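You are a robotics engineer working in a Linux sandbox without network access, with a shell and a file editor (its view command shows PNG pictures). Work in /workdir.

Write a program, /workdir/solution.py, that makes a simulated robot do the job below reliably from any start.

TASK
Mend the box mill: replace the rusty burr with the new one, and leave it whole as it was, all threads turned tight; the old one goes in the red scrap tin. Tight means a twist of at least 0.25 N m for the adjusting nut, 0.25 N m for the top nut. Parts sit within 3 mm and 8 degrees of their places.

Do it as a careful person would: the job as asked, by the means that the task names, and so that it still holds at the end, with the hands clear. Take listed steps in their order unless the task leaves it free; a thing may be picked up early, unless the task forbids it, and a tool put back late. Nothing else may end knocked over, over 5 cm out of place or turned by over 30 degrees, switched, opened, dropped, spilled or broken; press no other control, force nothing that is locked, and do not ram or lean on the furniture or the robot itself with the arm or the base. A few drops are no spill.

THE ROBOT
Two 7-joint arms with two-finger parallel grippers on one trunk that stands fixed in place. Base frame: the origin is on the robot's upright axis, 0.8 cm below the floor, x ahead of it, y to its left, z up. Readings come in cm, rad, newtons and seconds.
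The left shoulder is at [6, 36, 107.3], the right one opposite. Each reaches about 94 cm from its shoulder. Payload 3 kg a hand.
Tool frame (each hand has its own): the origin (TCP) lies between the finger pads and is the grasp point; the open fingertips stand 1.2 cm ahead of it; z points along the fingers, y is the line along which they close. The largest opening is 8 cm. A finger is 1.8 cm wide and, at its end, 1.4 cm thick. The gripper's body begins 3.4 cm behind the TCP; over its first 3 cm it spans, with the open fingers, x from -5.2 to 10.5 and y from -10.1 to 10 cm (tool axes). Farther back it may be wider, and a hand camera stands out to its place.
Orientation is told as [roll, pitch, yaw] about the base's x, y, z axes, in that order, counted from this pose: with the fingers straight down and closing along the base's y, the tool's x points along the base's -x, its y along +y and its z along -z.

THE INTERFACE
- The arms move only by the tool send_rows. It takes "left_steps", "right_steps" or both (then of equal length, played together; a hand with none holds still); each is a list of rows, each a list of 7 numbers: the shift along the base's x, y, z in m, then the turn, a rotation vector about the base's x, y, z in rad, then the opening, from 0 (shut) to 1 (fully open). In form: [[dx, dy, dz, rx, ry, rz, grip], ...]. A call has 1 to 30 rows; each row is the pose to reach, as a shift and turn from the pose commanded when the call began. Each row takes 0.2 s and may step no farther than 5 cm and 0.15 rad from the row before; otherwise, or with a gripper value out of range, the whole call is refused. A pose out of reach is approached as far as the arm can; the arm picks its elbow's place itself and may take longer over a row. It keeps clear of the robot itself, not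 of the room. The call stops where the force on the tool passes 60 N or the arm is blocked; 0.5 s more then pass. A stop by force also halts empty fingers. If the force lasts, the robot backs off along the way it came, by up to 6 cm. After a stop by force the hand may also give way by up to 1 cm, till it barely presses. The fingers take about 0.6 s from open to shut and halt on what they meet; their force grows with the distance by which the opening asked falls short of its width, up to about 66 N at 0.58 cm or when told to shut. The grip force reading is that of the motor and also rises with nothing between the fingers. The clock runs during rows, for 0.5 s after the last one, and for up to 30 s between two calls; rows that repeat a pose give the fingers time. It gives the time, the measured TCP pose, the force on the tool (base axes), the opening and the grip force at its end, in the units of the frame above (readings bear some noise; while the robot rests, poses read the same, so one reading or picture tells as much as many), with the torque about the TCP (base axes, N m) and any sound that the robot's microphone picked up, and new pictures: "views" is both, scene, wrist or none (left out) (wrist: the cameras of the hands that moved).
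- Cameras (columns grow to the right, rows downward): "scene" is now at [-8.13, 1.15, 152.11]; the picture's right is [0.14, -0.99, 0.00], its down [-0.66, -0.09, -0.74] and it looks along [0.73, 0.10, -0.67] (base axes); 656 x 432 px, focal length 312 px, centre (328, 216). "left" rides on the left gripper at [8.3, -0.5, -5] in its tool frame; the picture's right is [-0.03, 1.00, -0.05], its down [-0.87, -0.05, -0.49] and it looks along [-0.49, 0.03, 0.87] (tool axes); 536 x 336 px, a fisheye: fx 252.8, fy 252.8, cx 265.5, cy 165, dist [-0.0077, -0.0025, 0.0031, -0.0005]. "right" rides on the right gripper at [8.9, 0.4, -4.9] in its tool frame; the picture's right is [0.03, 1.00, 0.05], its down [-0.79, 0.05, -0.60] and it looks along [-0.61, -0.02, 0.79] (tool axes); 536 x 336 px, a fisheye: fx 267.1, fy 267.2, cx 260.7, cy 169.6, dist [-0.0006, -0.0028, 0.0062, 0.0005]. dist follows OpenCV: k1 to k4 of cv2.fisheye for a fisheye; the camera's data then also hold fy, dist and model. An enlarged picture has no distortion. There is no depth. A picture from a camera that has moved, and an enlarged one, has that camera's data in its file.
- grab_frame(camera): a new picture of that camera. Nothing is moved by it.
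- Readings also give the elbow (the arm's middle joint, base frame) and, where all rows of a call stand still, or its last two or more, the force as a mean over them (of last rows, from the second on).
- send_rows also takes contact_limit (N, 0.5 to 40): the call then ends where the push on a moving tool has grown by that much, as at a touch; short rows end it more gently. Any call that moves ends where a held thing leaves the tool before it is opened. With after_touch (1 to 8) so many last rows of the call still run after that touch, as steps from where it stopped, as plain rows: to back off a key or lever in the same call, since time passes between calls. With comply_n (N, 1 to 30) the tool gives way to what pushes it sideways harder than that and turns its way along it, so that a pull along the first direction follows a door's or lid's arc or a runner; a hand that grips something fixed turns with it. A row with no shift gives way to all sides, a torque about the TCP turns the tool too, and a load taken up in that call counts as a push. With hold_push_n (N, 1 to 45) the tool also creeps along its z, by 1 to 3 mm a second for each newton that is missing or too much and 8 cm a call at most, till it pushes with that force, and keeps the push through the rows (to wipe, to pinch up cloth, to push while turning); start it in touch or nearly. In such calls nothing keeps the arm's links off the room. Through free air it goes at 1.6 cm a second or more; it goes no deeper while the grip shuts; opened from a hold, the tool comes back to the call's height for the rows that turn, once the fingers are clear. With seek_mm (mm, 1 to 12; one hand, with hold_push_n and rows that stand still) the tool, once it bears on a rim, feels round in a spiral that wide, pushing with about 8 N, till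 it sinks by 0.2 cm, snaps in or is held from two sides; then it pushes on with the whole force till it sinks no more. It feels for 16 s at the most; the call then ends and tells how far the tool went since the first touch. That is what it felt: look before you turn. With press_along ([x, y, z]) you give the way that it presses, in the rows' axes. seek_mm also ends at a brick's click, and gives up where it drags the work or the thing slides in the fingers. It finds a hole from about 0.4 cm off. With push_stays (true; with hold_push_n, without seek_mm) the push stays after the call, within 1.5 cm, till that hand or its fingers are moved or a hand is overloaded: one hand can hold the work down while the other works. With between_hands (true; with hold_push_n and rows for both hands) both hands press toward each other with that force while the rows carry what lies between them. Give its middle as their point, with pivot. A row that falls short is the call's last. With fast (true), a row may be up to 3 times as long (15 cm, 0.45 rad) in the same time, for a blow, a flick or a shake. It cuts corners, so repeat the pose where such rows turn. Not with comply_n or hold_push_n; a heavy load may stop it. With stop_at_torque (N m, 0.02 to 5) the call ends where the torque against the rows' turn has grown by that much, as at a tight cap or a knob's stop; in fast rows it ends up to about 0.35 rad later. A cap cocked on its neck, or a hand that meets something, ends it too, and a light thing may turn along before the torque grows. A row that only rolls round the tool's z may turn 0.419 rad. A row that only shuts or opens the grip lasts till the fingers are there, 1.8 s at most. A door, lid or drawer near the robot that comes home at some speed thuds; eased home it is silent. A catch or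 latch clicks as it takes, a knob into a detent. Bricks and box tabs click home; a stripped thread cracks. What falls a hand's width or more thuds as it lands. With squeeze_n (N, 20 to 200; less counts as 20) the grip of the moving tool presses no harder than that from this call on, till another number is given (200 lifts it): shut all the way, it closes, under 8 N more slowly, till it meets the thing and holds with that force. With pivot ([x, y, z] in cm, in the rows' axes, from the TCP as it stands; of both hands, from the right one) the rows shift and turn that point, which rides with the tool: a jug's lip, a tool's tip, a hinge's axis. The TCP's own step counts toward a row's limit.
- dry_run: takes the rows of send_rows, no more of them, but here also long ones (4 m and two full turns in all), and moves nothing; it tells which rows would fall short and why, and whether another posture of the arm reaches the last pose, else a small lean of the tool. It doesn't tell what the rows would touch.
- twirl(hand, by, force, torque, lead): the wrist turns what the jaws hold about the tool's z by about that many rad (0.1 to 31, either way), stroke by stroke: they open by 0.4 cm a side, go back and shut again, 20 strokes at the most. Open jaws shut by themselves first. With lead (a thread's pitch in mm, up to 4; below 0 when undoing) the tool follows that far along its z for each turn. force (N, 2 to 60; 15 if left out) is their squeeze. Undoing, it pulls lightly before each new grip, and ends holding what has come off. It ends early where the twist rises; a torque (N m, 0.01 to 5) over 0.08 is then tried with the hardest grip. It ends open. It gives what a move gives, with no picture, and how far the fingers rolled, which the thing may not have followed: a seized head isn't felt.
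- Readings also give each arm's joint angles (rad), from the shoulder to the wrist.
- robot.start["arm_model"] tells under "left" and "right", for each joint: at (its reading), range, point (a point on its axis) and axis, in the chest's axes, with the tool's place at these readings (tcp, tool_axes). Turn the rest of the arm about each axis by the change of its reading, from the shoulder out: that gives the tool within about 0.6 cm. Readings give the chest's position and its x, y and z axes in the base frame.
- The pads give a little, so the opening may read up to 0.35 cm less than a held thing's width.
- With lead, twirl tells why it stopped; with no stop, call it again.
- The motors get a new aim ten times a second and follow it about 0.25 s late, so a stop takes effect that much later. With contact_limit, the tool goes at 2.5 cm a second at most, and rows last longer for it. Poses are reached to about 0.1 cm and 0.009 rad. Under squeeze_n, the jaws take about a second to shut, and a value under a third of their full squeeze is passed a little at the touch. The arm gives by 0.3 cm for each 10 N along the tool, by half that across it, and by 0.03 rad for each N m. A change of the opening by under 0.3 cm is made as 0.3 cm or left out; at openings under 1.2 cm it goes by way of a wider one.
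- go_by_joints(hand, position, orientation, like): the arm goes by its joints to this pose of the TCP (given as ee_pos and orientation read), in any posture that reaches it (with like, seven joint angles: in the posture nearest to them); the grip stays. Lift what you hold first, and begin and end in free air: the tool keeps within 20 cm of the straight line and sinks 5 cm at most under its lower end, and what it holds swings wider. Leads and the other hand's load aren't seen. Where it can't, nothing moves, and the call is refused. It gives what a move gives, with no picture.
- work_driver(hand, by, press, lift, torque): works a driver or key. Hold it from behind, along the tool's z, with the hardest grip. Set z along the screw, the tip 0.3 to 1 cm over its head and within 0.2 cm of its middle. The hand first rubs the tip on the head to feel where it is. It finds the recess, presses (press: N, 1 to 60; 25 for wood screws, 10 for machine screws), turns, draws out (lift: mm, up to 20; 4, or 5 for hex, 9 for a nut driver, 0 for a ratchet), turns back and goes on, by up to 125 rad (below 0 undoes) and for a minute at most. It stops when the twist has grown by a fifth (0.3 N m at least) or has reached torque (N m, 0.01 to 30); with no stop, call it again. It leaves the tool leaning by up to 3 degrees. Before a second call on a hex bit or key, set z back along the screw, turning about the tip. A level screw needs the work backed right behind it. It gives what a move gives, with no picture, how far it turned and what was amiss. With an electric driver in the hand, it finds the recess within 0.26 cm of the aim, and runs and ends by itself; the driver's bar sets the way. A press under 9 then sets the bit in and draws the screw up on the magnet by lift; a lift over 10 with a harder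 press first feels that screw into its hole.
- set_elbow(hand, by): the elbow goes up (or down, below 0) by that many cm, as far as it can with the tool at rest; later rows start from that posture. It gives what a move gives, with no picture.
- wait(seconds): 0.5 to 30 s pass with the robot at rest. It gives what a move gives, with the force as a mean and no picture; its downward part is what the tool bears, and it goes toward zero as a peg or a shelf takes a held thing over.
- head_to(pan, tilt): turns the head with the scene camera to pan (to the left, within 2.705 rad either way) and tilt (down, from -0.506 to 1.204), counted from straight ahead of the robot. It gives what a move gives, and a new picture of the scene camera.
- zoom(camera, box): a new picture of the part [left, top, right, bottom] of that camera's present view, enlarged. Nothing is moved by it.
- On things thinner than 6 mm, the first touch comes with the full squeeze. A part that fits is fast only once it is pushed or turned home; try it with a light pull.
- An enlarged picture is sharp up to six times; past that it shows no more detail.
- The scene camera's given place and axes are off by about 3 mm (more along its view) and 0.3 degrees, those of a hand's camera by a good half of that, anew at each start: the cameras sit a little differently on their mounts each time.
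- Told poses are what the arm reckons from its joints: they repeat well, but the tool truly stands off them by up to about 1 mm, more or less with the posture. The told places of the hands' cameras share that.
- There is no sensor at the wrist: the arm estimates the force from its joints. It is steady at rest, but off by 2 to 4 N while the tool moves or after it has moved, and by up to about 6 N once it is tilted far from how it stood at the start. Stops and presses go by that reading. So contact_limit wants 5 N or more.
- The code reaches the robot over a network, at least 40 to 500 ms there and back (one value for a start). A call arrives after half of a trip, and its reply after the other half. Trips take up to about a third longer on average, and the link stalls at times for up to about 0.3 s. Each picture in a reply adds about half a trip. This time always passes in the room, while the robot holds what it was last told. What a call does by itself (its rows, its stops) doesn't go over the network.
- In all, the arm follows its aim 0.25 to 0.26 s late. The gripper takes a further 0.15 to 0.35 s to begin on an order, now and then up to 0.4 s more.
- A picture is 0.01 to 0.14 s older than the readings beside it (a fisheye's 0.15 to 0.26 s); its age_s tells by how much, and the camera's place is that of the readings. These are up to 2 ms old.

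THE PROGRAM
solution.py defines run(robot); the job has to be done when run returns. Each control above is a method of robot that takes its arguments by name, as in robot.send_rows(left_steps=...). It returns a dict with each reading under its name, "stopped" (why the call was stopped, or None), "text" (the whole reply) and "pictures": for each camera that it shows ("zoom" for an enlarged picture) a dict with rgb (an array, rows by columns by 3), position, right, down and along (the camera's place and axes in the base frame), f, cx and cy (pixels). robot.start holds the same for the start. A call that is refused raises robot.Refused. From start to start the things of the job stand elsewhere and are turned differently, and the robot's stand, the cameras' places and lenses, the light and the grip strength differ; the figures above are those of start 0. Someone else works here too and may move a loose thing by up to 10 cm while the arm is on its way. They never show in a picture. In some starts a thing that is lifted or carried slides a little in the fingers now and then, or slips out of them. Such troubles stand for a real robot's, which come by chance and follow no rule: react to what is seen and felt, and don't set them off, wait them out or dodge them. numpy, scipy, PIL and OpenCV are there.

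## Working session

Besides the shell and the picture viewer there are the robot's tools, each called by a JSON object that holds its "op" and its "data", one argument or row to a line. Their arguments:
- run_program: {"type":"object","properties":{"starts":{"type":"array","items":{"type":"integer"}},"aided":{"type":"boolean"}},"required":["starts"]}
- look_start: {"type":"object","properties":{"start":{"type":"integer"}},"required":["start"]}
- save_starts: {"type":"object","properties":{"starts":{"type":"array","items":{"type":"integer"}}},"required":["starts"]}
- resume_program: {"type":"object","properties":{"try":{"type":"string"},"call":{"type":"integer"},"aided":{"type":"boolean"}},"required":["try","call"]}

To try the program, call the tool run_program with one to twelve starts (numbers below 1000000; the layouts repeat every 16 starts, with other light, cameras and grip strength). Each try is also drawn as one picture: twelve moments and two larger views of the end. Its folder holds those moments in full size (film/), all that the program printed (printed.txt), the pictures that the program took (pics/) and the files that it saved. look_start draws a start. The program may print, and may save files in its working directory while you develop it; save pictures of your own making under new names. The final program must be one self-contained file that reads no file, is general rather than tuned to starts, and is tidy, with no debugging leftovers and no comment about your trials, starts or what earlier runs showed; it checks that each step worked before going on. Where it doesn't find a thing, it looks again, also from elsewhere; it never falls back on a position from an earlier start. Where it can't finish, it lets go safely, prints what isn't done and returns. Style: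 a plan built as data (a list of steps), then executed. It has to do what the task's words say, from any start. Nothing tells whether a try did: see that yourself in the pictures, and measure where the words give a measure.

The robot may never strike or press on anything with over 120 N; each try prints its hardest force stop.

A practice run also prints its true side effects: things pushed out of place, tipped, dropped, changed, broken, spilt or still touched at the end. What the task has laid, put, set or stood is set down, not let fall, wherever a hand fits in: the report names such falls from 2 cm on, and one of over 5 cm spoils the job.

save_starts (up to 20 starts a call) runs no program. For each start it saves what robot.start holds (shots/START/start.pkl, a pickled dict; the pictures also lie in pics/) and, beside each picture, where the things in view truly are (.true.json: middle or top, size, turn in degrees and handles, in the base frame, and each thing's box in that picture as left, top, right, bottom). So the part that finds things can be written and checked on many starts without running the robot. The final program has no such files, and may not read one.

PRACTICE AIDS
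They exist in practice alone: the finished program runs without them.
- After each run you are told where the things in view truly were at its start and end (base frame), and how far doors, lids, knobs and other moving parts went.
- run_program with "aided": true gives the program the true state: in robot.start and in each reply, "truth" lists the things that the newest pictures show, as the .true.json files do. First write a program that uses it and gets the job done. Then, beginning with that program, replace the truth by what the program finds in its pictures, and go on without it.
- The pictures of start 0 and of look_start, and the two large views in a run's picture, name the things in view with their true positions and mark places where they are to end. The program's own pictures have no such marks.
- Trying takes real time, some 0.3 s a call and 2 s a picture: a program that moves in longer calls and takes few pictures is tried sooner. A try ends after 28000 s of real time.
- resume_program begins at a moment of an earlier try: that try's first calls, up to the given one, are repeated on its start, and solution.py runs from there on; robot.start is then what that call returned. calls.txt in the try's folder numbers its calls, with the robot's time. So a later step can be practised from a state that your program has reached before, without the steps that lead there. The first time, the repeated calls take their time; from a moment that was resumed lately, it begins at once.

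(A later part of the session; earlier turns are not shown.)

```bash
cd /workdir && ls runs | tail -8 && grep -v '^    ' runs/024_start0/log.txt | head -150
```

```text
022_start7
023_start15
024_start0
024_start10
024_start2
024_start4
024_start7
024_start8
[0 t0 z0] == find and measure the mill | 
[17 t27 z7] == find the scrap tin and the new burr | 
[19 t32 z8] spots | [ 0.48 58.83  5.2 ] [ 0.2  80.19 12.08] [ 0.24 65.43 -6.77] [  0.23  68.07 -11.22]
[21 t35 z9] on board new burr sup 0.78 yaw -180.0 tilt 0.0 err [-0.1   0.02 -0.05] true yaw 20.0 tilt 0 | 0.75 [0.78 0.24 0.3  0.45]
[21 t35 z9] == feel the height of the board | 
[27 t57 z9] == bring the mill within reach | 
[27 t57 z9] == note how the handle and the bridge lie | 
[29 t61 z10] mill sup 0.77 yaw -73.2 tilt 0.0 err [0.01 0.05 0.05] true yaw -73.0 tilt 0 | 0.85
[29 t61 z10] on mill handle sup 0.35 yaw -72.6 tilt 0.2 err [-0.08  0.18  0.49] true yaw -72.0 tilt 7 | 
[29 t61 z10] on mill handle sup 0.66 yaw -72.6 tilt 7.0 err [ 0.   -0.04 -0.14] true yaw -72.0 tilt 7 | 
[29 t61 z10] == take off the top nut | 
[31 t64 z11] mill sup 0.81 yaw -72.2 tilt 0.0 err [0.01 0.06 0.05] true yaw -73.0 tilt 0 | 0.87
[42 t80 z11] twists | [-0.1  -0.03 -0.02  0.04 -0.02 -0.09 -0.06] 5.94 66.2 2.39 [-161.  -72.]
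[43 t80 z12] follow | -73.37 -73.0
[60 t151 z12] pull top nut true [62.9, 16.8, 95.9] [94.7, 97.0] tilt 0 | -0.2
[62 t152 z13] stands | 0.86
[67 t172 z13] set down top nut true [65.0, 35.4, 79.1] [78.0, 80.2] tilt 0 | -0.06
[69 t175 z13] == take off the handle | 
[71 t178 z14] mill sup 0.79 yaw -72.1 tilt 0.0 err [ 0.02 -0.06  0.05] true yaw -73.0 tilt 0 | 0.88
[71 t178 z14] on mill handle sup 0.52 yaw -71.8 tilt 0.9 err [-0.1   0.06  0.38] true yaw -71.0 tilt 8 | 
[71 t178 z14] on mill handle sup 0.59 yaw -71.2 tilt 7.0 err [ 0.01 -0.1  -0.14] true yaw -71.0 tilt 8 | 
[77 t191 z15] stands | 0.85
[82 t208 z15] set down handle true [58.4, 31.6, 80.1] [78.0, 82.3] tilt 0 | -0.12
[84 t211 z15] == take off the adjusting nut | 
[86 t214 z16] mill sup 0.81 yaw -72.2 tilt 0.0 err [-0.01 -0.04  0.05] true yaw -73.0 tilt 0 | 0.88
[97 t232 z16] twists | [0.25 0.32 0.24 0.21 0.16 0.08 0.02] 5.94 66.2 3.54 [-53. -75.]
[98 t232 z17] follow | -73.31 -73.0
[107 t244 z17] twists | [0.11 0.1  0.07 0.07 0.01 0.08 0.1 ] 5.89 65.8 3.5 [-33. -75.]
[108 t244 z18] follow | -73.31 -73.0
[125 t317 z18] pull adjusting nut true [62.9, 16.9, 92.8] [92.3, 93.3] tilt 0 | -0.5
[127 t320 z19] stands | 0.84
[132 t337 z19] set down adjusting nut true [62.3, 40.9, 78.5] [78.0, 79.1] tilt 0 | -0.04
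[134 t340 z19] == take off the bridge | 
[136 t345 z20] mill sup 0.77 yaw -72.8 tilt 0.0 err [0.   0.02 0.05] true yaw -72.0 tilt 0 | 0.83
[141 t358 z21] stands | 0.88
[146 t374 z21] set down bridge true [70.8, 1.2, 78.5] [78.0, 79.0] tilt 0 | -0.0
[148 t378 z21] == put the rusty burr in the scrap tin | 
[150 t383 z22] mill sup 0.81 yaw -72.3 tilt 0.0 err [-0.03 -0.02  0.05] true yaw -72.0 tilt 0 | 0.8
[154 t395 z22] TROUBLE the part slipped out of the fingers / put the rusty burr in the scrap tin true [65.9, -10.7, 78.8] [78.0, 79.7] tilt 0 | 
[156 t401 z22] == put the rusty burr in the scrap tin | 
[158 t403 z23] mill sup 0.81 yaw -72.4 tilt 0.0 err [-0.02 -0.05  0.05] true yaw -73.0 tilt 0 | 0.78
[163 t418 z24] stands | 0.78
[170 t435 z25] set down rusty burr true [65.9, -10.7, 80.2] [78.4, 81.9] tilt 0 | -0.01
[174 t441 z26] tin true [65.9, -10.8, 78.8] [78.0, 79.7] tilt 0 | [ 65.85 -10.7   78.  ] [ 65.83 -10.66  78.39]
[174 t441 z26] == put in the new burr | 
[174 t441 z26] grasp new burr true [59.4, 5.3, 79.8] [78.0, 81.5] tilt 0 | 0.53 [0.  1.9 1.5 1. ] 1.77 1.0 False
[177 t451 z27] on board new burr sup 0.80 yaw -180.0 tilt 0.0 err [-0.04 -0.05 -0.06] true yaw 20.0 tilt 0 | 0.92 [0.8]
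[185 t465 z27] TROUBLE the left arm did not get where it was sent / put in the new burr true [61.0, 10.3, 98.2] [96.4, 99.9] tilt 0 | 
[186 t466 z27] == put in the new burr | 
[189 t478 z27] TROUBLE the hand met something on its way down / put in the new burr true [53.7, 39.0, 84.2] [82.5, 86.0] tilt 0 | 
[190 t484 z27] == put in the new burr | 
[193 t492 z27] TROUBLE the left arm did not get where it was sent / put in the new burr true [64.9, 37.4, 98.1] [96.4, 99.9] tilt 0 | 
[194 t493 z27] == put in the new burr | 
[197 t496 z27] TROUBLE the left arm did not get where it was sent / put in the new burr true [64.7, 37.8, 98.2] [96.4, 100.0] tilt 1 | 
[198 t497 z27] == put in the new burr | 
[203 t514 z27] set down new burr true [53.6, 39.1, 79.8] [78.0, 81.5] tilt 0 | 0.0
[205 t518 z27] grasp new burr true [53.6, 39.1, 79.8] [78.0, 81.5] tilt 0 | 4.59 [0.  1.9 1.5 1. ] 1.77 0.68 True
[208 t525 z28] on board new burr sup 0.83 yaw -0.0 tilt 0.1 err [-0.07 -0.02 -0.06] true yaw -160.0 tilt 0 | 0.7 [0.83]
[216 t544 z29] mill sup 0.85 yaw -72.5 tilt 0.0 err [-0.01 -0.01  0.05] true yaw -73.0 tilt 0 | 0.76
[218 t546 z30] in hand new burr sup 0.95 yaw 68.6 tilt 0.4 err [-0.06 -0.05 -0.08] true yaw -88.0 tilt 0 | [-0.06  0.01  0.06] 0.02 0.0
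[220 t550 z30] entry new burr true [63.0, 16.9, 95.7] [94.0, 97.5] tilt 0 | 0.08
[223 t558 z30] rest new burr true [63.0, 16.9, 88.1] [86.3, 89.9] tilt 0 | 0.06
[225 t561 z30] == put on the bridge | 
[225 t561 z30] grasp bridge true [70.7, 1.3, 78.5] [78.0, 78.9] tilt 0 | 4.4 [2.95 0.   1.55 0.72] 0.0 0.0 True
[228 t566 z30] TROUBLE the left arm did not get where it was sent / put on the bridge true [70.7, 1.3, 78.5] [78.0, 78.9] tilt 0 | 
[229 t568 z30] == put on the bridge | 
[229 t568 z30] grasp bridge true [70.7, 1.3, 78.5] [78.0, 78.9] tilt 0 | 4.54 [2.95 0.   1.55 0.72] 0.0 0.0 True
[232 t570 z30] TROUBLE the left arm did not get where it was sent / put on the bridge true [70.7, 1.3, 78.5] [78.0, 78.9] tilt 0 | 
[233 t571 z30] == put on the bridge | 
[233 t571 z30] grasp bridge true [70.7, 1.3, 78.5] [78.0, 78.9] tilt 0 | 4.55 [2.95 0.   1.55 0.72] 0.0 0.0 True
[236 t574 z30] TROUBLE the left arm did not get where it was sent / put on the bridge true [70.7, 1.3, 78.5] [78.0, 78.9] tilt 0 | 
[237 t575 z30] == put on the bridge | 
[237 t575 z30] grasp bridge true [70.7, 1.3, 78.5] [78.0, 78.9] tilt 0 | 4.55 [2.95 0.   1.55 0.72] 0.0 0.0 True
[240 t577 z30] TROUBLE the left arm did not get where it was sent / put on the bridge true [70.7, 1.3, 78.5] [78.0, 78.9] tilt 0 | 
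[241 t578 z30] == put on the bridge | 
[241 t578 z30] grasp bridge true [70.7, 1.3, 78.5] [78.0, 78.9] tilt 0 | 4.55 [2.95 0.   1.55 0.72] 0.0 0.0 True
[244 t581 z30] TROUBLE the left arm did not get where it was sent / put on the bridge true [70.7, 1.3, 78.5] [78.0, 78.9] tilt 0 | 
[245 t582 z30] == put on the bridge | 
[245 t582 z30] grasp bridge true [70.7, 1.3, 78.5] [78.0, 78.9] tilt 0 | 4.55 [2.95 0.   1.55 0.72] 0.0 0.0 True
[248 t585 z30] TROUBLE the left arm did not get where it was sent / put on the bridge true [70.7, 1.3, 78.5] [78.0, 78.9] tilt 0 | 
[249 t585 z30] == put on the bridge | 
[249 t585 z30] grasp bridge true [70.7, 1.3, 78.5] [78.0, 78.9] tilt 0 | 4.55 [2.95 0.   1.55 0.72] 0.0 0.0 True
[252 t588 z30] TROUBLE the left arm did not get where it was sent / put on the bridge true [70.7, 1.3, 78.5] [78.0, 78.9] tilt 0 | 
[252 t588 z30] == let go and take the hand away | 
```

```bash
cd /workdir && wc -l dev/src/*.py && cat dev/src/40_arm.py dev/src/50_bench.py
```

```text
   95 dev/src/10_geometry.py
  265 dev/src/20_shapes.py
   94 dev/src/30_room.py
   73 dev/src/35_things.py
  211 dev/src/40_arm.py
  379 dev/src/50_bench.py
  162 dev/src/55_handling.py
  345 dev/src/60_job.py
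   54 dev/src/70_plan.py
   70 dev/src/90_dev.py
 1748 total

# ---------------------------------------------------------------- the arm
# A stance is (x, y, z, yaw, lean) of the tool. A lean tips the wrist toward the yaw's heading,
# which brings the hand camera to the upper side.

WRIST_RANGE = (-3.35, 1.95)
STRETCH_RANGE = (18.0, 70.5)
FINGERTIP = 1.22
HAND_BOXES = [((-3.3, -10.3, -11), (3.3, 10.3, -3.4)), ((-5.3, -4.5, -14), (10.8, 4.5, -3.4)),
              ((-7, -7, -34), (7, 7, -11))]


class Trouble(Exception):
    """A step did not work out."""


def stance(point, yaw, lean=0.0):
    return np.array([*point, yaw, lean], float)


def raised(pose, height):
    return pose + [0, 0, height, 0, 0]


def tool_frame(pose):
    return Pose(pose[:3], posed(pose[3], pose[4]) @ FINGERS_DOWN, 1.0)


def line(start, end, pace, turn):
    """Even steps between two stances, none longer than pace (cm) or turn (rad)."""
    change = end - start
    count = int(np.ceil(max(np.linalg.norm(change[:3]) / pace, np.linalg.norm(change[3:]) / turn, 1)))
    return [start + change * k / count for k in range(1, count + 1)]


def zoom_box(cam, points):
    """The part of a camera's view that holds the points."""
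    height, width = cam["rgb"].shape[:2]
    side = 60 if cam.get("model") == "fisheye" else 0
    pixels = project(cam, points)
    low = np.clip(pixels.min(0), [side, 0], [width - side - 40, height - 40])
    high = np.clip(pixels.max(0), low + 40, [width - side, height])
    return [int(value) for value in (*low, *high)]


class Arm:
    """One arm with its hand camera. It keeps count of the stance last commanded."""

    def __init__(self, robot, name):
        self.robot, self.name, self.reply = robot, name, robot.start
        self.side = 1 if name == "left" else -1
        self.shoulder = np.array([6.0, 36.0 * self.side, 107.3])
        self.aim = stance(self.read("ee_pos"), 0.0)
        self.commanded_axes, self.opening = FINGERS_DOWN, 8.0
        self.mount = robot.start["pictures"][name], self.frame
        self.camera_error = np.zeros(6)

    def read(self, key):
        return self.reply[f"{self.name}_{key}"]

    @property
    def frame(self):
        roll, pitch, yaw = self.read("orientation")
        return Pose(self.read("ee_pos"), posed(yaw, pitch, roll) @ FINGERS_DOWN, 1.0)

    @property
    def measured(self):
        _, lean, yaw = self.read("orientation")
        return stance(self.read("ee_pos"), self.aim[3] + wrap(yaw - self.aim[3]), lean)

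    def yaw_for(self, point, wrist):
        """The tool's yaw over a point, with the last joint at that angle."""
        return bearing(point - self.shoulder) + self.side * wrist

    def wound(self, pose):
        """The stance with its yaw counted so that the last joint is nearest to its middle."""
        middle = self.yaw_for(pose[:3], np.mean(WRIST_RANGE))
        return stance(pose[:3], middle + wrap(pose[3] - middle), pose[4])

    def stretch(self, pose):
        """How far a stance takes the wrist from the shoulder."""
        along = tool_frame(pose).axes[:, 2]
        wrist = pose[:3] - 21 * along - self.shoulder
        return np.hypot(np.linalg.norm(np.cross(wrist, along)) - 8.8, wrist @ along)

    def spare_reach(self, pose):
        return np.ptp(STRETCH_RANGE) / 2 - abs(self.stretch(pose) - np.mean(STRETCH_RANGE))

    def within_reach(self, pose):
        step = stance(0.5 * heading(bearing(pose[:3] - self.shoulder)), 0)
        step *= np.sign(np.mean(STRETCH_RANGE) - self.stretch(pose))
        while self.spare_reach(pose) < 1:
            pose = pose + step
        return pose

    def ease(self, pose, opening, obstacles):
        """The least margin that a stance leaves to the arm's limits and to things around."""
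        wrist = self.side * (pose[3] - self.yaw_for(pose[:3], 0))
        local = tool_frame(pose).into(obstacles)
        fingers = ((-1, -opening / 2 - 2, -3.4), (1, opening / 2 + 2, FINGERTIP))
        gaps = []
        for low, high in [fingers, *HAND_BOXES]:
            outside = np.maximum(low - local, local - high)
            distance = np.linalg.norm(outside.clip(0), axis=1) + outside.max(1).clip(max=0)
            gaps.append(distance.min(initial=99))
        flange = tool_frame(pose).out([0, 0, -21])
        forearm = flange + np.outer(np.linspace(0.1, 0.5, 9), self.shoulder - flange)
        gaps.append(np.linalg.norm(obstacles[:, None] - forearm, axis=2).min(initial=99) - 7)
        return min(*gaps, self.spare_reach(pose),
                   1 + 8 * min(wrist - WRIST_RANGE[0], WRIST_RANGE[1] - wrist))

    def play(self, path, openings=None, **guards):
        """Run through stances. Tells whether the tool got to the last one."""
        held = self.read("width") if self.opening == 0 and openings is None else 0.0
        openings = openings or [self.opening] * len(path)
        for first in range(0, len(path), 30):
            poses, rows = path[first:first + 30], []
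            for pose, self.opening in zip(poses, openings[first:]):
                turn = Rotation.from_matrix(tool_frame(pose).axes @ self.commanded_axes.T).as_rotvec()
                if abs(pose[3] - self.aim[3] - turn[2]) > np.pi:
                    turn *= 1 - 2 * np.pi / np.linalg.norm(turn)
                rows.append([*(pose[:3] - self.aim[:3]) / 100, *turn, self.opening / 8])
            self.reply = self.robot.send_rows(**{f"{self.name}_steps": np.array(rows).tolist()}, **guards)
            start, self.aim, stop = self.aim, poses[-1], self.reply["stopped"] or ""
            strayed = np.linalg.norm((self.measured - self.aim) * [1, 1, 1, 10, 10]) > 1.0
            if "row's line" in stop:
                way = self.aim - start
                self.aim = start + way * ((self.measured - start) @ way) / max(way @ way, 1e-9)
            self.commanded_axes = tool_frame(self.aim).axes
            if "row's line" not in stop and (stop or strayed):
                self.aim = (start + self.aim) / 2
                self.aim, self.commanded_axes = self.measured, self.frame.axes
            if "left the tool" in stop or self.read("width") < held - 0.5:
                raise Trouble("the part slipped out of the fingers")
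            if stop or strayed:
                return False
        return True

    def go(self, *poses):
        """Move through free air by way of these stances, and come to rest."""
        for _ in range(3):
            path = [self.aim]
            for pose in poses:
                path += line(path[-1], pose, 3.0, 0.135)
            arrived = self.play(path[1:] + path[-1:])
            if self.reply["stopped"]:
                break
            askew = Rotation.from_matrix(self.frame.axes @ self.commanded_axes.T).magnitude()
            if arrived and np.linalg.norm(self.frame.origin - self.aim[:3]) < 0.16 and askew < 0.013:
                return
            self.aim, self.commanded_axes, poses = self.measured, self.frame.axes, poses[-1:]
        raise Trouble(f"the {self.name} arm did not get where it was sent")

    def feel(self, goal, limit=7, pace=0.2):
        """Move toward a stance until something is met. Tells how far short the tool stays."""
        for _ in range(5):
            before = self.aim
            if self.play(line(self.aim, goal, pace, 0.1), contact_limit=limit):
                break
            if np.linalg.norm((self.aim - before)[:3]) < 0.3:
                break
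        return float(np.linalg.norm((goal - self.measured)[:3]))

    def slide(self, height):
        """Take a held part up or down the spindle, circling a little where it catches.

        Tells how far short the tool stays.
        """
        goal = raised(self.aim, height)
        short = self.feel(goal, 9, 0.4)
        for radius in (0.1, 0.16, 0.22):
            if short > 0.5:
                caught = raised(goal, self.aim[2] - goal[2])
                self.play([caught + stance(radius * heading(angle) + np.sign(height) * 0.04 * angle * UP, 0)
                           for angle in np.arange(0, 8, 0.7)])
                short = self.feel(goal, 9, 0.4)
        return short

    def jaws(self, opening, squeeze=200):
        self.play([self.aim] * 2, [opening] * 2, squeeze_n=squeeze)
        return self.read("width")

    def regrip(self, pose, opening, squeeze):
        """Open, roll the hand to another stance on the same axis, and shut again."""
        centred = stance(pose[:3], self.aim[3], pose[4])
        path = [self.aim, *line(self.aim, centred, 0.5, 0.1), *line(centred, pose, 1, 0.4), pose, pose]
        self.play(path, [opening] * (len(path) - 2) + [0, 0], squeeze_n=squeeze)
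        return self.read("width")

    def look(self, point, radius):
        """An enlarged picture of the ball round a point, by the hand camera."""
        pic, then = self.mount
        turn = self.frame.axes @ then.axes.T
        cam = {**pic, "position": self.frame.out(then.into(pic["position"])),
               **{key: turn @ pic[key] for key in ("right", "down", "along")}}
        ball = point + radius * lathe([(np.cos(a), np.sin(a)) for a in np.linspace(-1.4, 1.4, 7)])
        reply = self.robot.zoom(camera=self.name, box=zoom_box(cam, ball))
        return corrected(reply["pictures"]["zoom"], self.camera_error)

    def fingers(self):
        """The fingers and the palm as a shape with its pose, for what they hide."""
        gap = self.read("width") / 2
        finger = np.vstack([block((-1, 1), (gap - 0.1, gap + 1.5), (1.3, -0.9)),
                            block((-1.2, 1.2), (gap + 0.9, gap + 2.8), (-4.5,))])
        palm = block((-2.4, 2.4), (-6, 6), (-3.5, -5))
        return Shape([finger, finger * [1, -1, 1], palm]), self.frame

    def withdraw(self):
        """Rise and go to the side, out of the head camera's view."""
        self.go(raised(self.aim, max(0.0, 110 - self.aim[2])), stance([36, 50 * self.side, 112], 0))


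# ---------------------------------------------------------------- knowing where things are

GRIP_HEIGHT = 1.42
BURR_LEAN, BACK_LEAN = 0.68, -0.35
THREAD_PITCH, THREAD_LENGTH = 0.125, 0.7
X_AXIS, Y_AXIS = np.eye(3)[:2]


class Hold(NamedTuple):
    """Where the fingers go on a part, how wide it is there, and the lean that the board allows."""
    x: float
    z: float
    width: float
    steepest: float = 0.72


class Part:
    """A part of the mill: what it is like, how it is held, and where it is now.

    It has a working hold, and a second one for when it lies awkwardly. Its place is "mill",
    "spindle" (perhaps dropped onto it), "hand", "board", "tin" or "unknown". In the hand, its pose
    is told in the tool's frame.
    """

    def __init__(self, name, shape, material, seat, holds, fallen=(), lean=0.0):
        self.name, self.shape, self.material, self.seat, self.lean = name, shape, material, seat, lean
        self.holds = [Hold(*hold) for hold in holds]
        self.rests = [posed(0, 0, np.radians(roll)) for roll in (0, *fallen)]
        self.corners = np.vstack(shape.solids)
        self.middle = (self.corners.min(0) + self.corners.max(0)) / 2
        self.radius = np.linalg.norm(self.corners - self.middle, axis=1).max()
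        self.round, self.threaded = self.holds[0].x == 0, material == "brass"
        self.place, self.pose, self.hold = "mill", None, self.holds[0]
        self.yaw_on_mill = self.turns = 0.0

    def resting(self, point, axes, scale):
        """The pose in which the part lies with its middle over a point of a surface."""
        return Pose(point - scale * at_height(axes @ self.middle, (self.corners @ axes[2]).min()), axes, scale)

    def ways_to_lie(self):
        yaws = np.radians(np.arange(-180, 180, 12 if self.round else 5))
        if self.shape is BRIDGE:
            yaws = self.pose.yaw + yaws[np.abs(yaws) <= np.pi / 2]
        return [posed(yaw) @ rest for rest in self.rests
                for yaw in (yaws[:1] if self.round and rest is self.rests[0] else yaws)]

    def ways_to_take(self):
        """Each as hold, turn of the hand, lean, and whether it gets the part upright and ready."""
        working, second = self.holds
        if not self.pose.upright:
            return [(second, turn, lean, lean * self.pose.axes[:, 2] @ heading(self.pose.yaw + turn) > 0)
                    for turn in (np.pi / 2, -np.pi / 2) for lean in (BACK_LEAN, 0.0, 0.7)]
        turns = np.arange(0, 2 * np.pi, np.pi / 16)
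        hold = working if self.round else second
        return ([(working, turn, self.lean, self.round or turn == 0) for turn in turns[::1 if self.round else 16]]
                + [(hold, turn, lean, False) for turn in turns for lean in (BACK_LEAN, 0.1, hold.steepest)
                   if self.shape is not BRIDGE or abs(np.sin(turn)) < 0.6])


def mill_parts():
    burr = [(0, 1.9, 1.5, 1.0), (0, 2.75, 1.5, 1.0)], [105], BURR_LEAN
    parts = [Part("top nut", TOP_NUT, "brass", 14.4, [(0, 0, 2.3), (0, 1.1, 2.3)], [90, 111]),
             Part("handle", HANDLE, "iron", 13.1, [(3.05, 0, 1.15), (KNOB_X, 2.4, 2.4, 0.9)], [76, -76]),
             Part("adjusting nut", ADJUSTER, "brass", 12.1, [(0, 0, 3.3), (0, 0.9, 3.3)], [90]),
             Part("bridge", BRIDGE, "iron", RIM_Z, [(2.95, 0, 1.55), (0, 0, 2.6)]),
             Part("rusty burr", BURR, "rust", 7.78, *burr),
             Part("new burr", BURR, "steel", 7.78, *burr)]
    parts[-1].place = "unknown"
    return {part.name: part for part in parts}


def meeting_point(eyes, points):
    """The point nearest to the rays from the eyes through the points, and each ray's miss."""
    rays = (points - eyes) / np.linalg.norm(points - eyes, axis=1, keepdims=True)
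    across = np.eye(3) - rays[:, :, None] * rays[:, None]
    point = np.linalg.solve(across.sum(0), np.einsum("nij,nj->i", across, eyes))
    return point, np.linalg.norm(np.einsum("nij,nj->ni", across, point - eyes), axis=1)


def posts(shape, pose):
    """Points that fill the space under a shape, down to its foot."""
    points = []
    for solid in shape.solids:
        corners = solid[::5] if len(solid) > 8 else solid
        shares = np.linspace(0, 1, 13)[:, None, None, None]
        points.append((shares * corners[:, None] + (1 - shares) * corners).reshape(-1, 3))
    points = np.vstack(points)
    return pose.out(points[np.unique(np.round(points / 0.7), axis=0, return_index=True)[1]])


class Bench:
    """The board with the mill, its parts and the tin, as the cameras show them."""

    def __init__(self, robot):
        self.robot = robot
        self.arms = [Arm(robot, "left"), Arm(robot, "right")]
        self.parts = mill_parts()
        self.arm = self.board = self.mill = self.tin = None
        self.overview = self.survey = self.first_yaw = None

    @property
    def travel_height(self):
        return self.mill.out(17.2 * UP)[2] + 3.5

    def on_axis(self, height):
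< truncated lines 329-335 >
... lies under a point."""
        step = TIN_FLOOR * self.in_tin(point) - BOARD_THICKNESS * (self.board.inset(point) < -0.3)
        return at_height(point, self.board.middle[2] + step)

    def pose_of(self, part):
        return part.pose.carried_by(self.arm.frame) if part.place == "hand" else part.pose

    def things(self, places, without=None):
        return [(part.shape, self.pose_of(part)) for part in self.parts.values()
                if part.place in places and part is not without]

    def screens(self, without=None):
        """What may hide a thing from the hand camera."""
        return [self.arm.fingers(), *self.things(("mill", "hand", "board", "tin"), without)]

    def obstacles(self, without=None):
        things = [(BULK, self.mill), (BODY, self.mill), *self.things(("mill", "board", "tin"), without)]
        return np.vstack([posts(*thing) for thing in things + [(TIN, self.tin)] * bool(self.tin)])

    def risen(self):
        """The hand's stance, lifted over everything."""
        return raised(self.arm.aim, max(0.0, self.travel_height - self.arm.aim[2]))

    def travel(self, goal):
        """Take the hand over everything to a stance, feeling its way down to it."""
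        arm, height = self.arm, max(self.travel_height, goal[2])
        arm.go(self.risen(), arm.within_reach(raised(goal, height - goal[2])))
        if height > goal[2] and arm.feel(goal, limit=10, pace=0.5) > 0.5:
            raise Trouble("the hand met something on its way down")

    def look_down(self, point, radius, rise=0.0):
        """A picture of a place on the board from straight above it."""
        yaw = self.arm.yaw_for(point, -3.0)
        self.arm.opening = 0 if self.things(["hand"]) else 8.0
        over = at_height(point + 8 * heading(yaw), self.travel_height + rise)
        self.travel(self.arm.within_reach(stance(over, yaw, BURR_LEAN)))
        return self.arm.look(point, radius)

    def look_at_board(self):
        """An enlarged picture of the whole board by the head camera."""
        scene = self.robot.grab_frame(camera="scene")["pictures"]["scene"]
        box = zoom_box(scene, self.board.corners(7))
        return self.robot.zoom(camera="scene", box=box)["pictures"]["zoom"]

    def find_mill(self):
        for arm in self.arms:
            arm.withdraw()
        pan, tilt = self.robot.start["head pan, tilt"]
        for turn in (0.0, 0.3, -0.3):
            scene = self.robot.head_to(pan=pan + turn, tilt=tilt)["pictures"]["scene"]
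            place = spot_mill(scene, WORKTOP_HEIGHT)
            self.board = None if place is None else find_board(scene, place)
            if self.board:
                self.mill = Pose(place, np.eye(3), 1.0)
                self.arm = min(self.arms, key=lambda arm: span(place - arm.shoulder))
                self.overview = self.look_at_board()
                return self.measure_mill()
        raise Trouble("the mill on its board is not to be seen")

    def measure_mill(self):
        """Look at the hopper's rim from all sides, for the mill's place, size and yaw."""
        arm, middle = self.arm, self.mill.out(RIM_Z * UP)
        arm.camera_error = np.zeros(6)
        outward = heading(bearing(middle - arm.shoulder))
        self.survey, rims = [], []
        for back, aside, height, wrist, lean in [(0, 0, 20, 0, 0), (0, -6, 12, 0, 0), (0, 6, 12, 0, 0),
                                                 (0, 0, 12, -1.55, 0), (0, 0, 12, -3.1, 0),
                                                 (6, 0, 12, -3.1, 0.6)]:
            point = middle - back * outward + aside * np.cross(UP, outward) + height * UP
            arm.go(arm.within_reach(stance(point, arm.yaw_for(point, wrist), lean)))
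            reach = 2.5 if rims else 6.0
            self.survey.append(arm.look(middle, 6 + reach))
            score, middle, scale = find_rim(self.survey[-1], middle, np.arange(0.78, 1.25, 0.02), reach)
            if score < 0.4:
                raise Trouble("the hand camera does not show the mill's rim")
            rims.append([*middle, scale])
        rims, eyes = np.array(rims), np.array([pic["position"] for pic in self.survey])
        middle, misses = meeting_point(eyes, rims[:, :3])
        if misses.max() > 0.9:
            raise Trouble("the views of the mill do not agree")
        scale = np.median(rims[:, 3] * (eyes[:, 2] - middle[2]) / (eyes[:, 2] - rims[:, 2]))
        self.mill = Pose(middle - scale * RIM_Z * UP, np.eye(3), scale)
        self.fit_survey(0.5)
        yaws = np.radians(np.arange(-180, 180, 4))
        crank = best_yaw(HANDLE, self.on_axis(self.parts["handle"].seat), self.survey, yaws)
        bar = best_yaw(BRIDGE, self.on_axis(RIM_Z), self.survey, crank + yaws / 2)
        self.mill.axes, self.first_yaw = posed(bar), bar
        for part in self.parts.values():
            part.pose = self.on_axis(part.seat) if part.place == "mill" else None
        self.parts["handle"].pose.axes = posed(crank)

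    def fit_survey(self, height_doubt):
        """Fit the rim and the hand camera's mounting error to all views at once."""
        fit = Fit(RIM, self.mill, self.survey, freedoms(
            ("shift", X_AXIS, 1), ("shift", Y_AXIS, 1), ("shift", UP, height_doubt), ("grow", [1], 0.1),
            *(("camera shift", axis, 0.2) for axis in np.eye(3)),
            *(("camera turn", axis, 0.004) for axis in np.eye(3))), (0.4, 0.3, 0.2, 0.12, 0.06))
        if fit.support < 0.35:
            raise Trouble("the mill's rim does not fit its pictures")
        self.arm.camera_error = fit.camera_error
        self.move_mill(fit.pose)
        self.board.middle = at_height(self.board.middle, self.mill.origin[2])

    def move_mill(self, pose):
        """Note a new pose of the mill, with all that sits on it."""
        for part in self.parts.values():
            if part.pose and part.place == "mill":
                part.pose = part.pose.seen_from(self.mill).carried_by(pose)
                part.pose.scale = pose.scale
        self.mill = pose

    def sight_mill(self):
        """Bring the mill's pose up to date from over it, and give the picture."""
        free = freedoms(("shift", X_AXIS, 1), ("shift", Y_AXIS, 1), ("turn", UP, 0.1))
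        for reach in (2, 12, 2, 12, 2):
            middle = self.mill.out(RIM_Z * UP)
            hover = self.arm.aim
            if reach > 2:
                self.travel(self.arm.within_reach(stance(middle + 20 * UP, *hover[3:])))
            pic = self.arm.look(middle + 1.5 * UP, 6.5 + reach)
            screens = self.screens() if reach == 2 else ()
            score, found, _ = find_rim(pic, middle, [self.mill.scale], reach, screens)
            if score > 0.4:
                pose = Pose(self.mill.origin + found - middle, self.mill.axes, self.mill.scale)
                self.move_mill(pose)
                yaw = best_yaw(BODY, pose, [pic], pose.yaw + np.arange(-0.6, 0.61, 0.025), self.screens())
                self.move_mill(Pose(pose.origin, posed(yaw), pose.scale))
                fit = Fit(BODY, self.mill, [pic], free, (0.25, 0.12, 0.06), self.screens())
                log("mill", fit, score) #DEV
                if reach == 2 and fit.support > 0.35:
                    self.move_mill(fit.pose)
                    return pic
            if reach > 2:
                self.travel(stance(at_height(self.mill.origin, self.travel_height), *hover[3:]))
        raise Trouble("the mill is not to be seen where it stood")

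    def follow_mill(self):
        """Bring the mill's yaw up to date while the hand is at a nut. Tells how far it has turned."""
        pic, before = self.arm.look(self.mill.out(BOX_TOP * UP), 8.5), self.mill.yaw
        yaw = best_yaw(BODY, self.mill, [pic], before + np.arange(-0.6, 0.61, 0.02), self.screens())
        self.move_mill(Pose(self.mill.origin, posed(yaw), self.mill.scale))
        log("follow", None, np.degrees(yaw), DEV["truth"].get("wooden box mill", {}).get("yaw")) #DEV
        return wrap(yaw - before)

    def mill_stands(self):
        """Whether the mill is still where it was, and has not come up with a part."""
        middle = self.mill.out(RIM_Z * UP)
        score = find_rim(self.arm.look(middle, 7), middle, [self.mill.scale], 0.4, self.screens())[0]
        log("stands", None, score) #DEV
        return score > 0.35

    def fit_on_mill(self, part, pic, guess):
        """The fit of a part on the spindle, from a guess at its pose."""
        free = [("shift", X_AXIS, 0.04), ("shift", Y_AXIS, 0.04), ("shift", UP, 0.3)]
        if not part.round:
            free += [("turn", UP, 0.1), ("turn", guess.axes[:, 1], 0.1)]
        fit = Fit(part.shape, guess, [pic], freedoms(*free), screens=[(SPINDLE, self.mill), *self.screens(part)])
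        log("on mill " + part.name, fit) #DEV
        return fit

    def colour_of(self, part, pic):
        return colour_map(pic, self.board, part.material, [(BULK, self.mill), *self.screens(part)])

    def matches(self, part, pic, spot, reach, ways):
        """For each way to lie, the place near a spot where a part best matches a picture.

        Gives scores and poses, the best first.
        """
        fine, free = pixels_per_cm(pic, spot), open_view(pic, [(BULK, self.mill), *self.screens(part)])
        edges = edge_field(pic, max(1.0, 0.07 * fine)) * free[..., None]
        colour = 0.7 + 0.3 * self.colour_of(part, pic)
        shifts, fingers, found = level_grid(reach, max(0.12, 2 / fine)), [self.arm.fingers()], []
        for axes in ways:
            pose = part.resting(self.under(spot), axes, self.mill.scale)
            score = likeness(part.shape, pose, shifts, pic, edges, colour, fingers)
            point = self.under(spot + shifts[np.argmax(score)])
            found.append((score.max(), part.resting(point, axes, self.mill.scale)))
        return sorted(found, key=lambda item: -item[0])

    def fit_on_board(self, part, pic, spot, reach, ways):
        """The pose of a part that lies near a spot in one of these ways, or None."""
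        fits = []
        for _, pose in self.matches(part, pic, spot, reach, ways)[:4]:
            free = [("shift", X_AXIS, 1), ("shift", Y_AXIS, 1)]
            if not (part.round and pose.upright):
                free += [("turn", UP, 0.1)]
            if not pose.upright:
                free += [("turn", X_AXIS, 0.05), ("turn", Y_AXIS, 0.05)]
            fits.append(Fit(part.shape, pose, [pic], freedoms(*free), (0.25, 0.12, 0.06), [self.arm.fingers()]))
        fit = max(fits, key=lambda item: item.support)
        share = sample(self.colour_of(part, pic), project(pic, fit.pose.out(part.shape.core))).mean()
        log("on board " + part.name, fit, share, [f.support for f in fits]) #DEV
        return fit.pose if fit.support > 0.42 and share > 0.15 else None

    def views_of_board(self, near):
        """Pictures in which to look for a thing: round a place, then of all the board."""
        if near is None:
            yield self.overview
        else:
            yield self.look_down(self.under(near), 17, rise=7)
        self.arm.withdraw()
        yield self.look_at_board()
        for across, along in ((-5, 0), (-3, -20), (-3, 20), (8, -10), (8, 10)):
            point = self.board.middle + posed(self.board.yaw) @ [across, along, 0]
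            yield self.look_down(point, 19, rise=10)

    def likely_spots(self, part, pic):
        """Places where a picture of the board seems to show a part, the likeliest first."""
        spots = patches(pic, self.colour_of(part, pic), self.board, 1.1)
        if part.pose and self.in_tin(part.pose.origin):
            spots += list(self.tin.out(level_grid(2, 2)))
        found = [self.matches(part, pic, spot, part.radius / 2 + 0.8, part.ways_to_lie())[0] for spot in spots]
        log("spots", None, *[[score, *pose.out(part.middle)[:2]] for score, pose in found]) #DEV
        return [pose.out(part.middle) for score, pose in sorted(found, key=lambda item: -item[0])
                if score > 0.2][:4]

    def search(self, part):
        """Find a part that lies somewhere on the board or close by it."""
        for pic in self.views_of_board(part.pose and part.pose.out(part.middle)):
            for spot in self.likely_spots(part, pic):
                close = self.look_down(spot, part.radius + 3.5)
                pose = self.fit_on_board(part, close, spot, 2.4, part.ways_to_lie())
                if pose:
                    part.place, part.pose = "board", pose
                    return
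        raise Trouble(f"the {part.name} is not to be found")

    def sight_tin(self, guess):
        pic = self.look_down(guess, 10)
        colour = colour_map(pic, self.board, "red", [(BULK, self.mill), *self.screens()])
        return find_tin(pic, colour, at_height(guess, self.board.middle[2]))

    def search_tin(self):
        """Bring the tin's place up to date, looking for it if it is not where it was."""
        near = self.tin and self.tin.origin
        self.tin = self.tin and self.sight_tin(near)
        for pic in () if self.tin else self.views_of_board(near):
            colour = colour_map(pic, self.board, "red", [(BULK, self.mill), *self.screens()])
            for spot in patches(pic, colour, self.board, 3.5):
                self.tin = self.sight_tin(spot)
                if self.tin:
                    return
        if not self.tin:
            raise Trouble("the scrap tin is not to be found")

    def sight_in_hand(self, part, least):
        """Look whether a part has slid between the fingers by at least that much, and note it."""
        frame, pose = self.arm.frame, self.pose_of(part)
        pic = self.arm.look(pose.out(part.middle * [0, 0, 1]), min(part.radius, 4.5) + 1.5)
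        pivot = pose.into(frame.origin)
        edges = edge_field(pic, 0.06 * pixels_per_cm(pic, pose.origin))
        shifts = level_grid(0.9, 0.06)[:, [0, 2, 1]] @ frame.axes.T
        screens, found = [self.arm.fingers()], []
        for tip in np.arange(-0.3, 0.31, 0.05):
            axes = spin(tip * frame.axes[:, 1]) @ pose.axes
            tipped = Pose(frame.origin - pose.scale * axes @ pivot, axes, pose.scale)
            score = (likeness(part.shape, tipped, shifts, pic, edges, screens=screens)
                     - 0.15 * np.linalg.norm(shifts, axis=1) - 0.3 * abs(tip))
            found.append((score.max(), tipped.moved([*shifts[np.argmax(score)], 0, 0, 0, 0])))
        fit = Fit(part.shape, max(found, key=lambda item: item[0])[1], [pic], freedoms(
            *(("shift", axis, 0.05) for axis in frame.axes.T), ("turn", frame.axes[:, 1], 0.015)),
            (0.15, 0.08, 0.05), screens)
        shift = np.linalg.norm(np.cross(fit.pose.origin - pose.origin, pic["along"]))
        tip = Rotation.from_matrix(fit.pose.axes @ pose.axes.T).magnitude()
        log("in hand " + part.name, fit, (fit.pose.origin - pose.origin) @ frame.axes, shift, tip) #DEV
        if fit.support > 0.35 and shift + 2 * tip > least:
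            part.pose = fit.pose.seen_from(frame)
```

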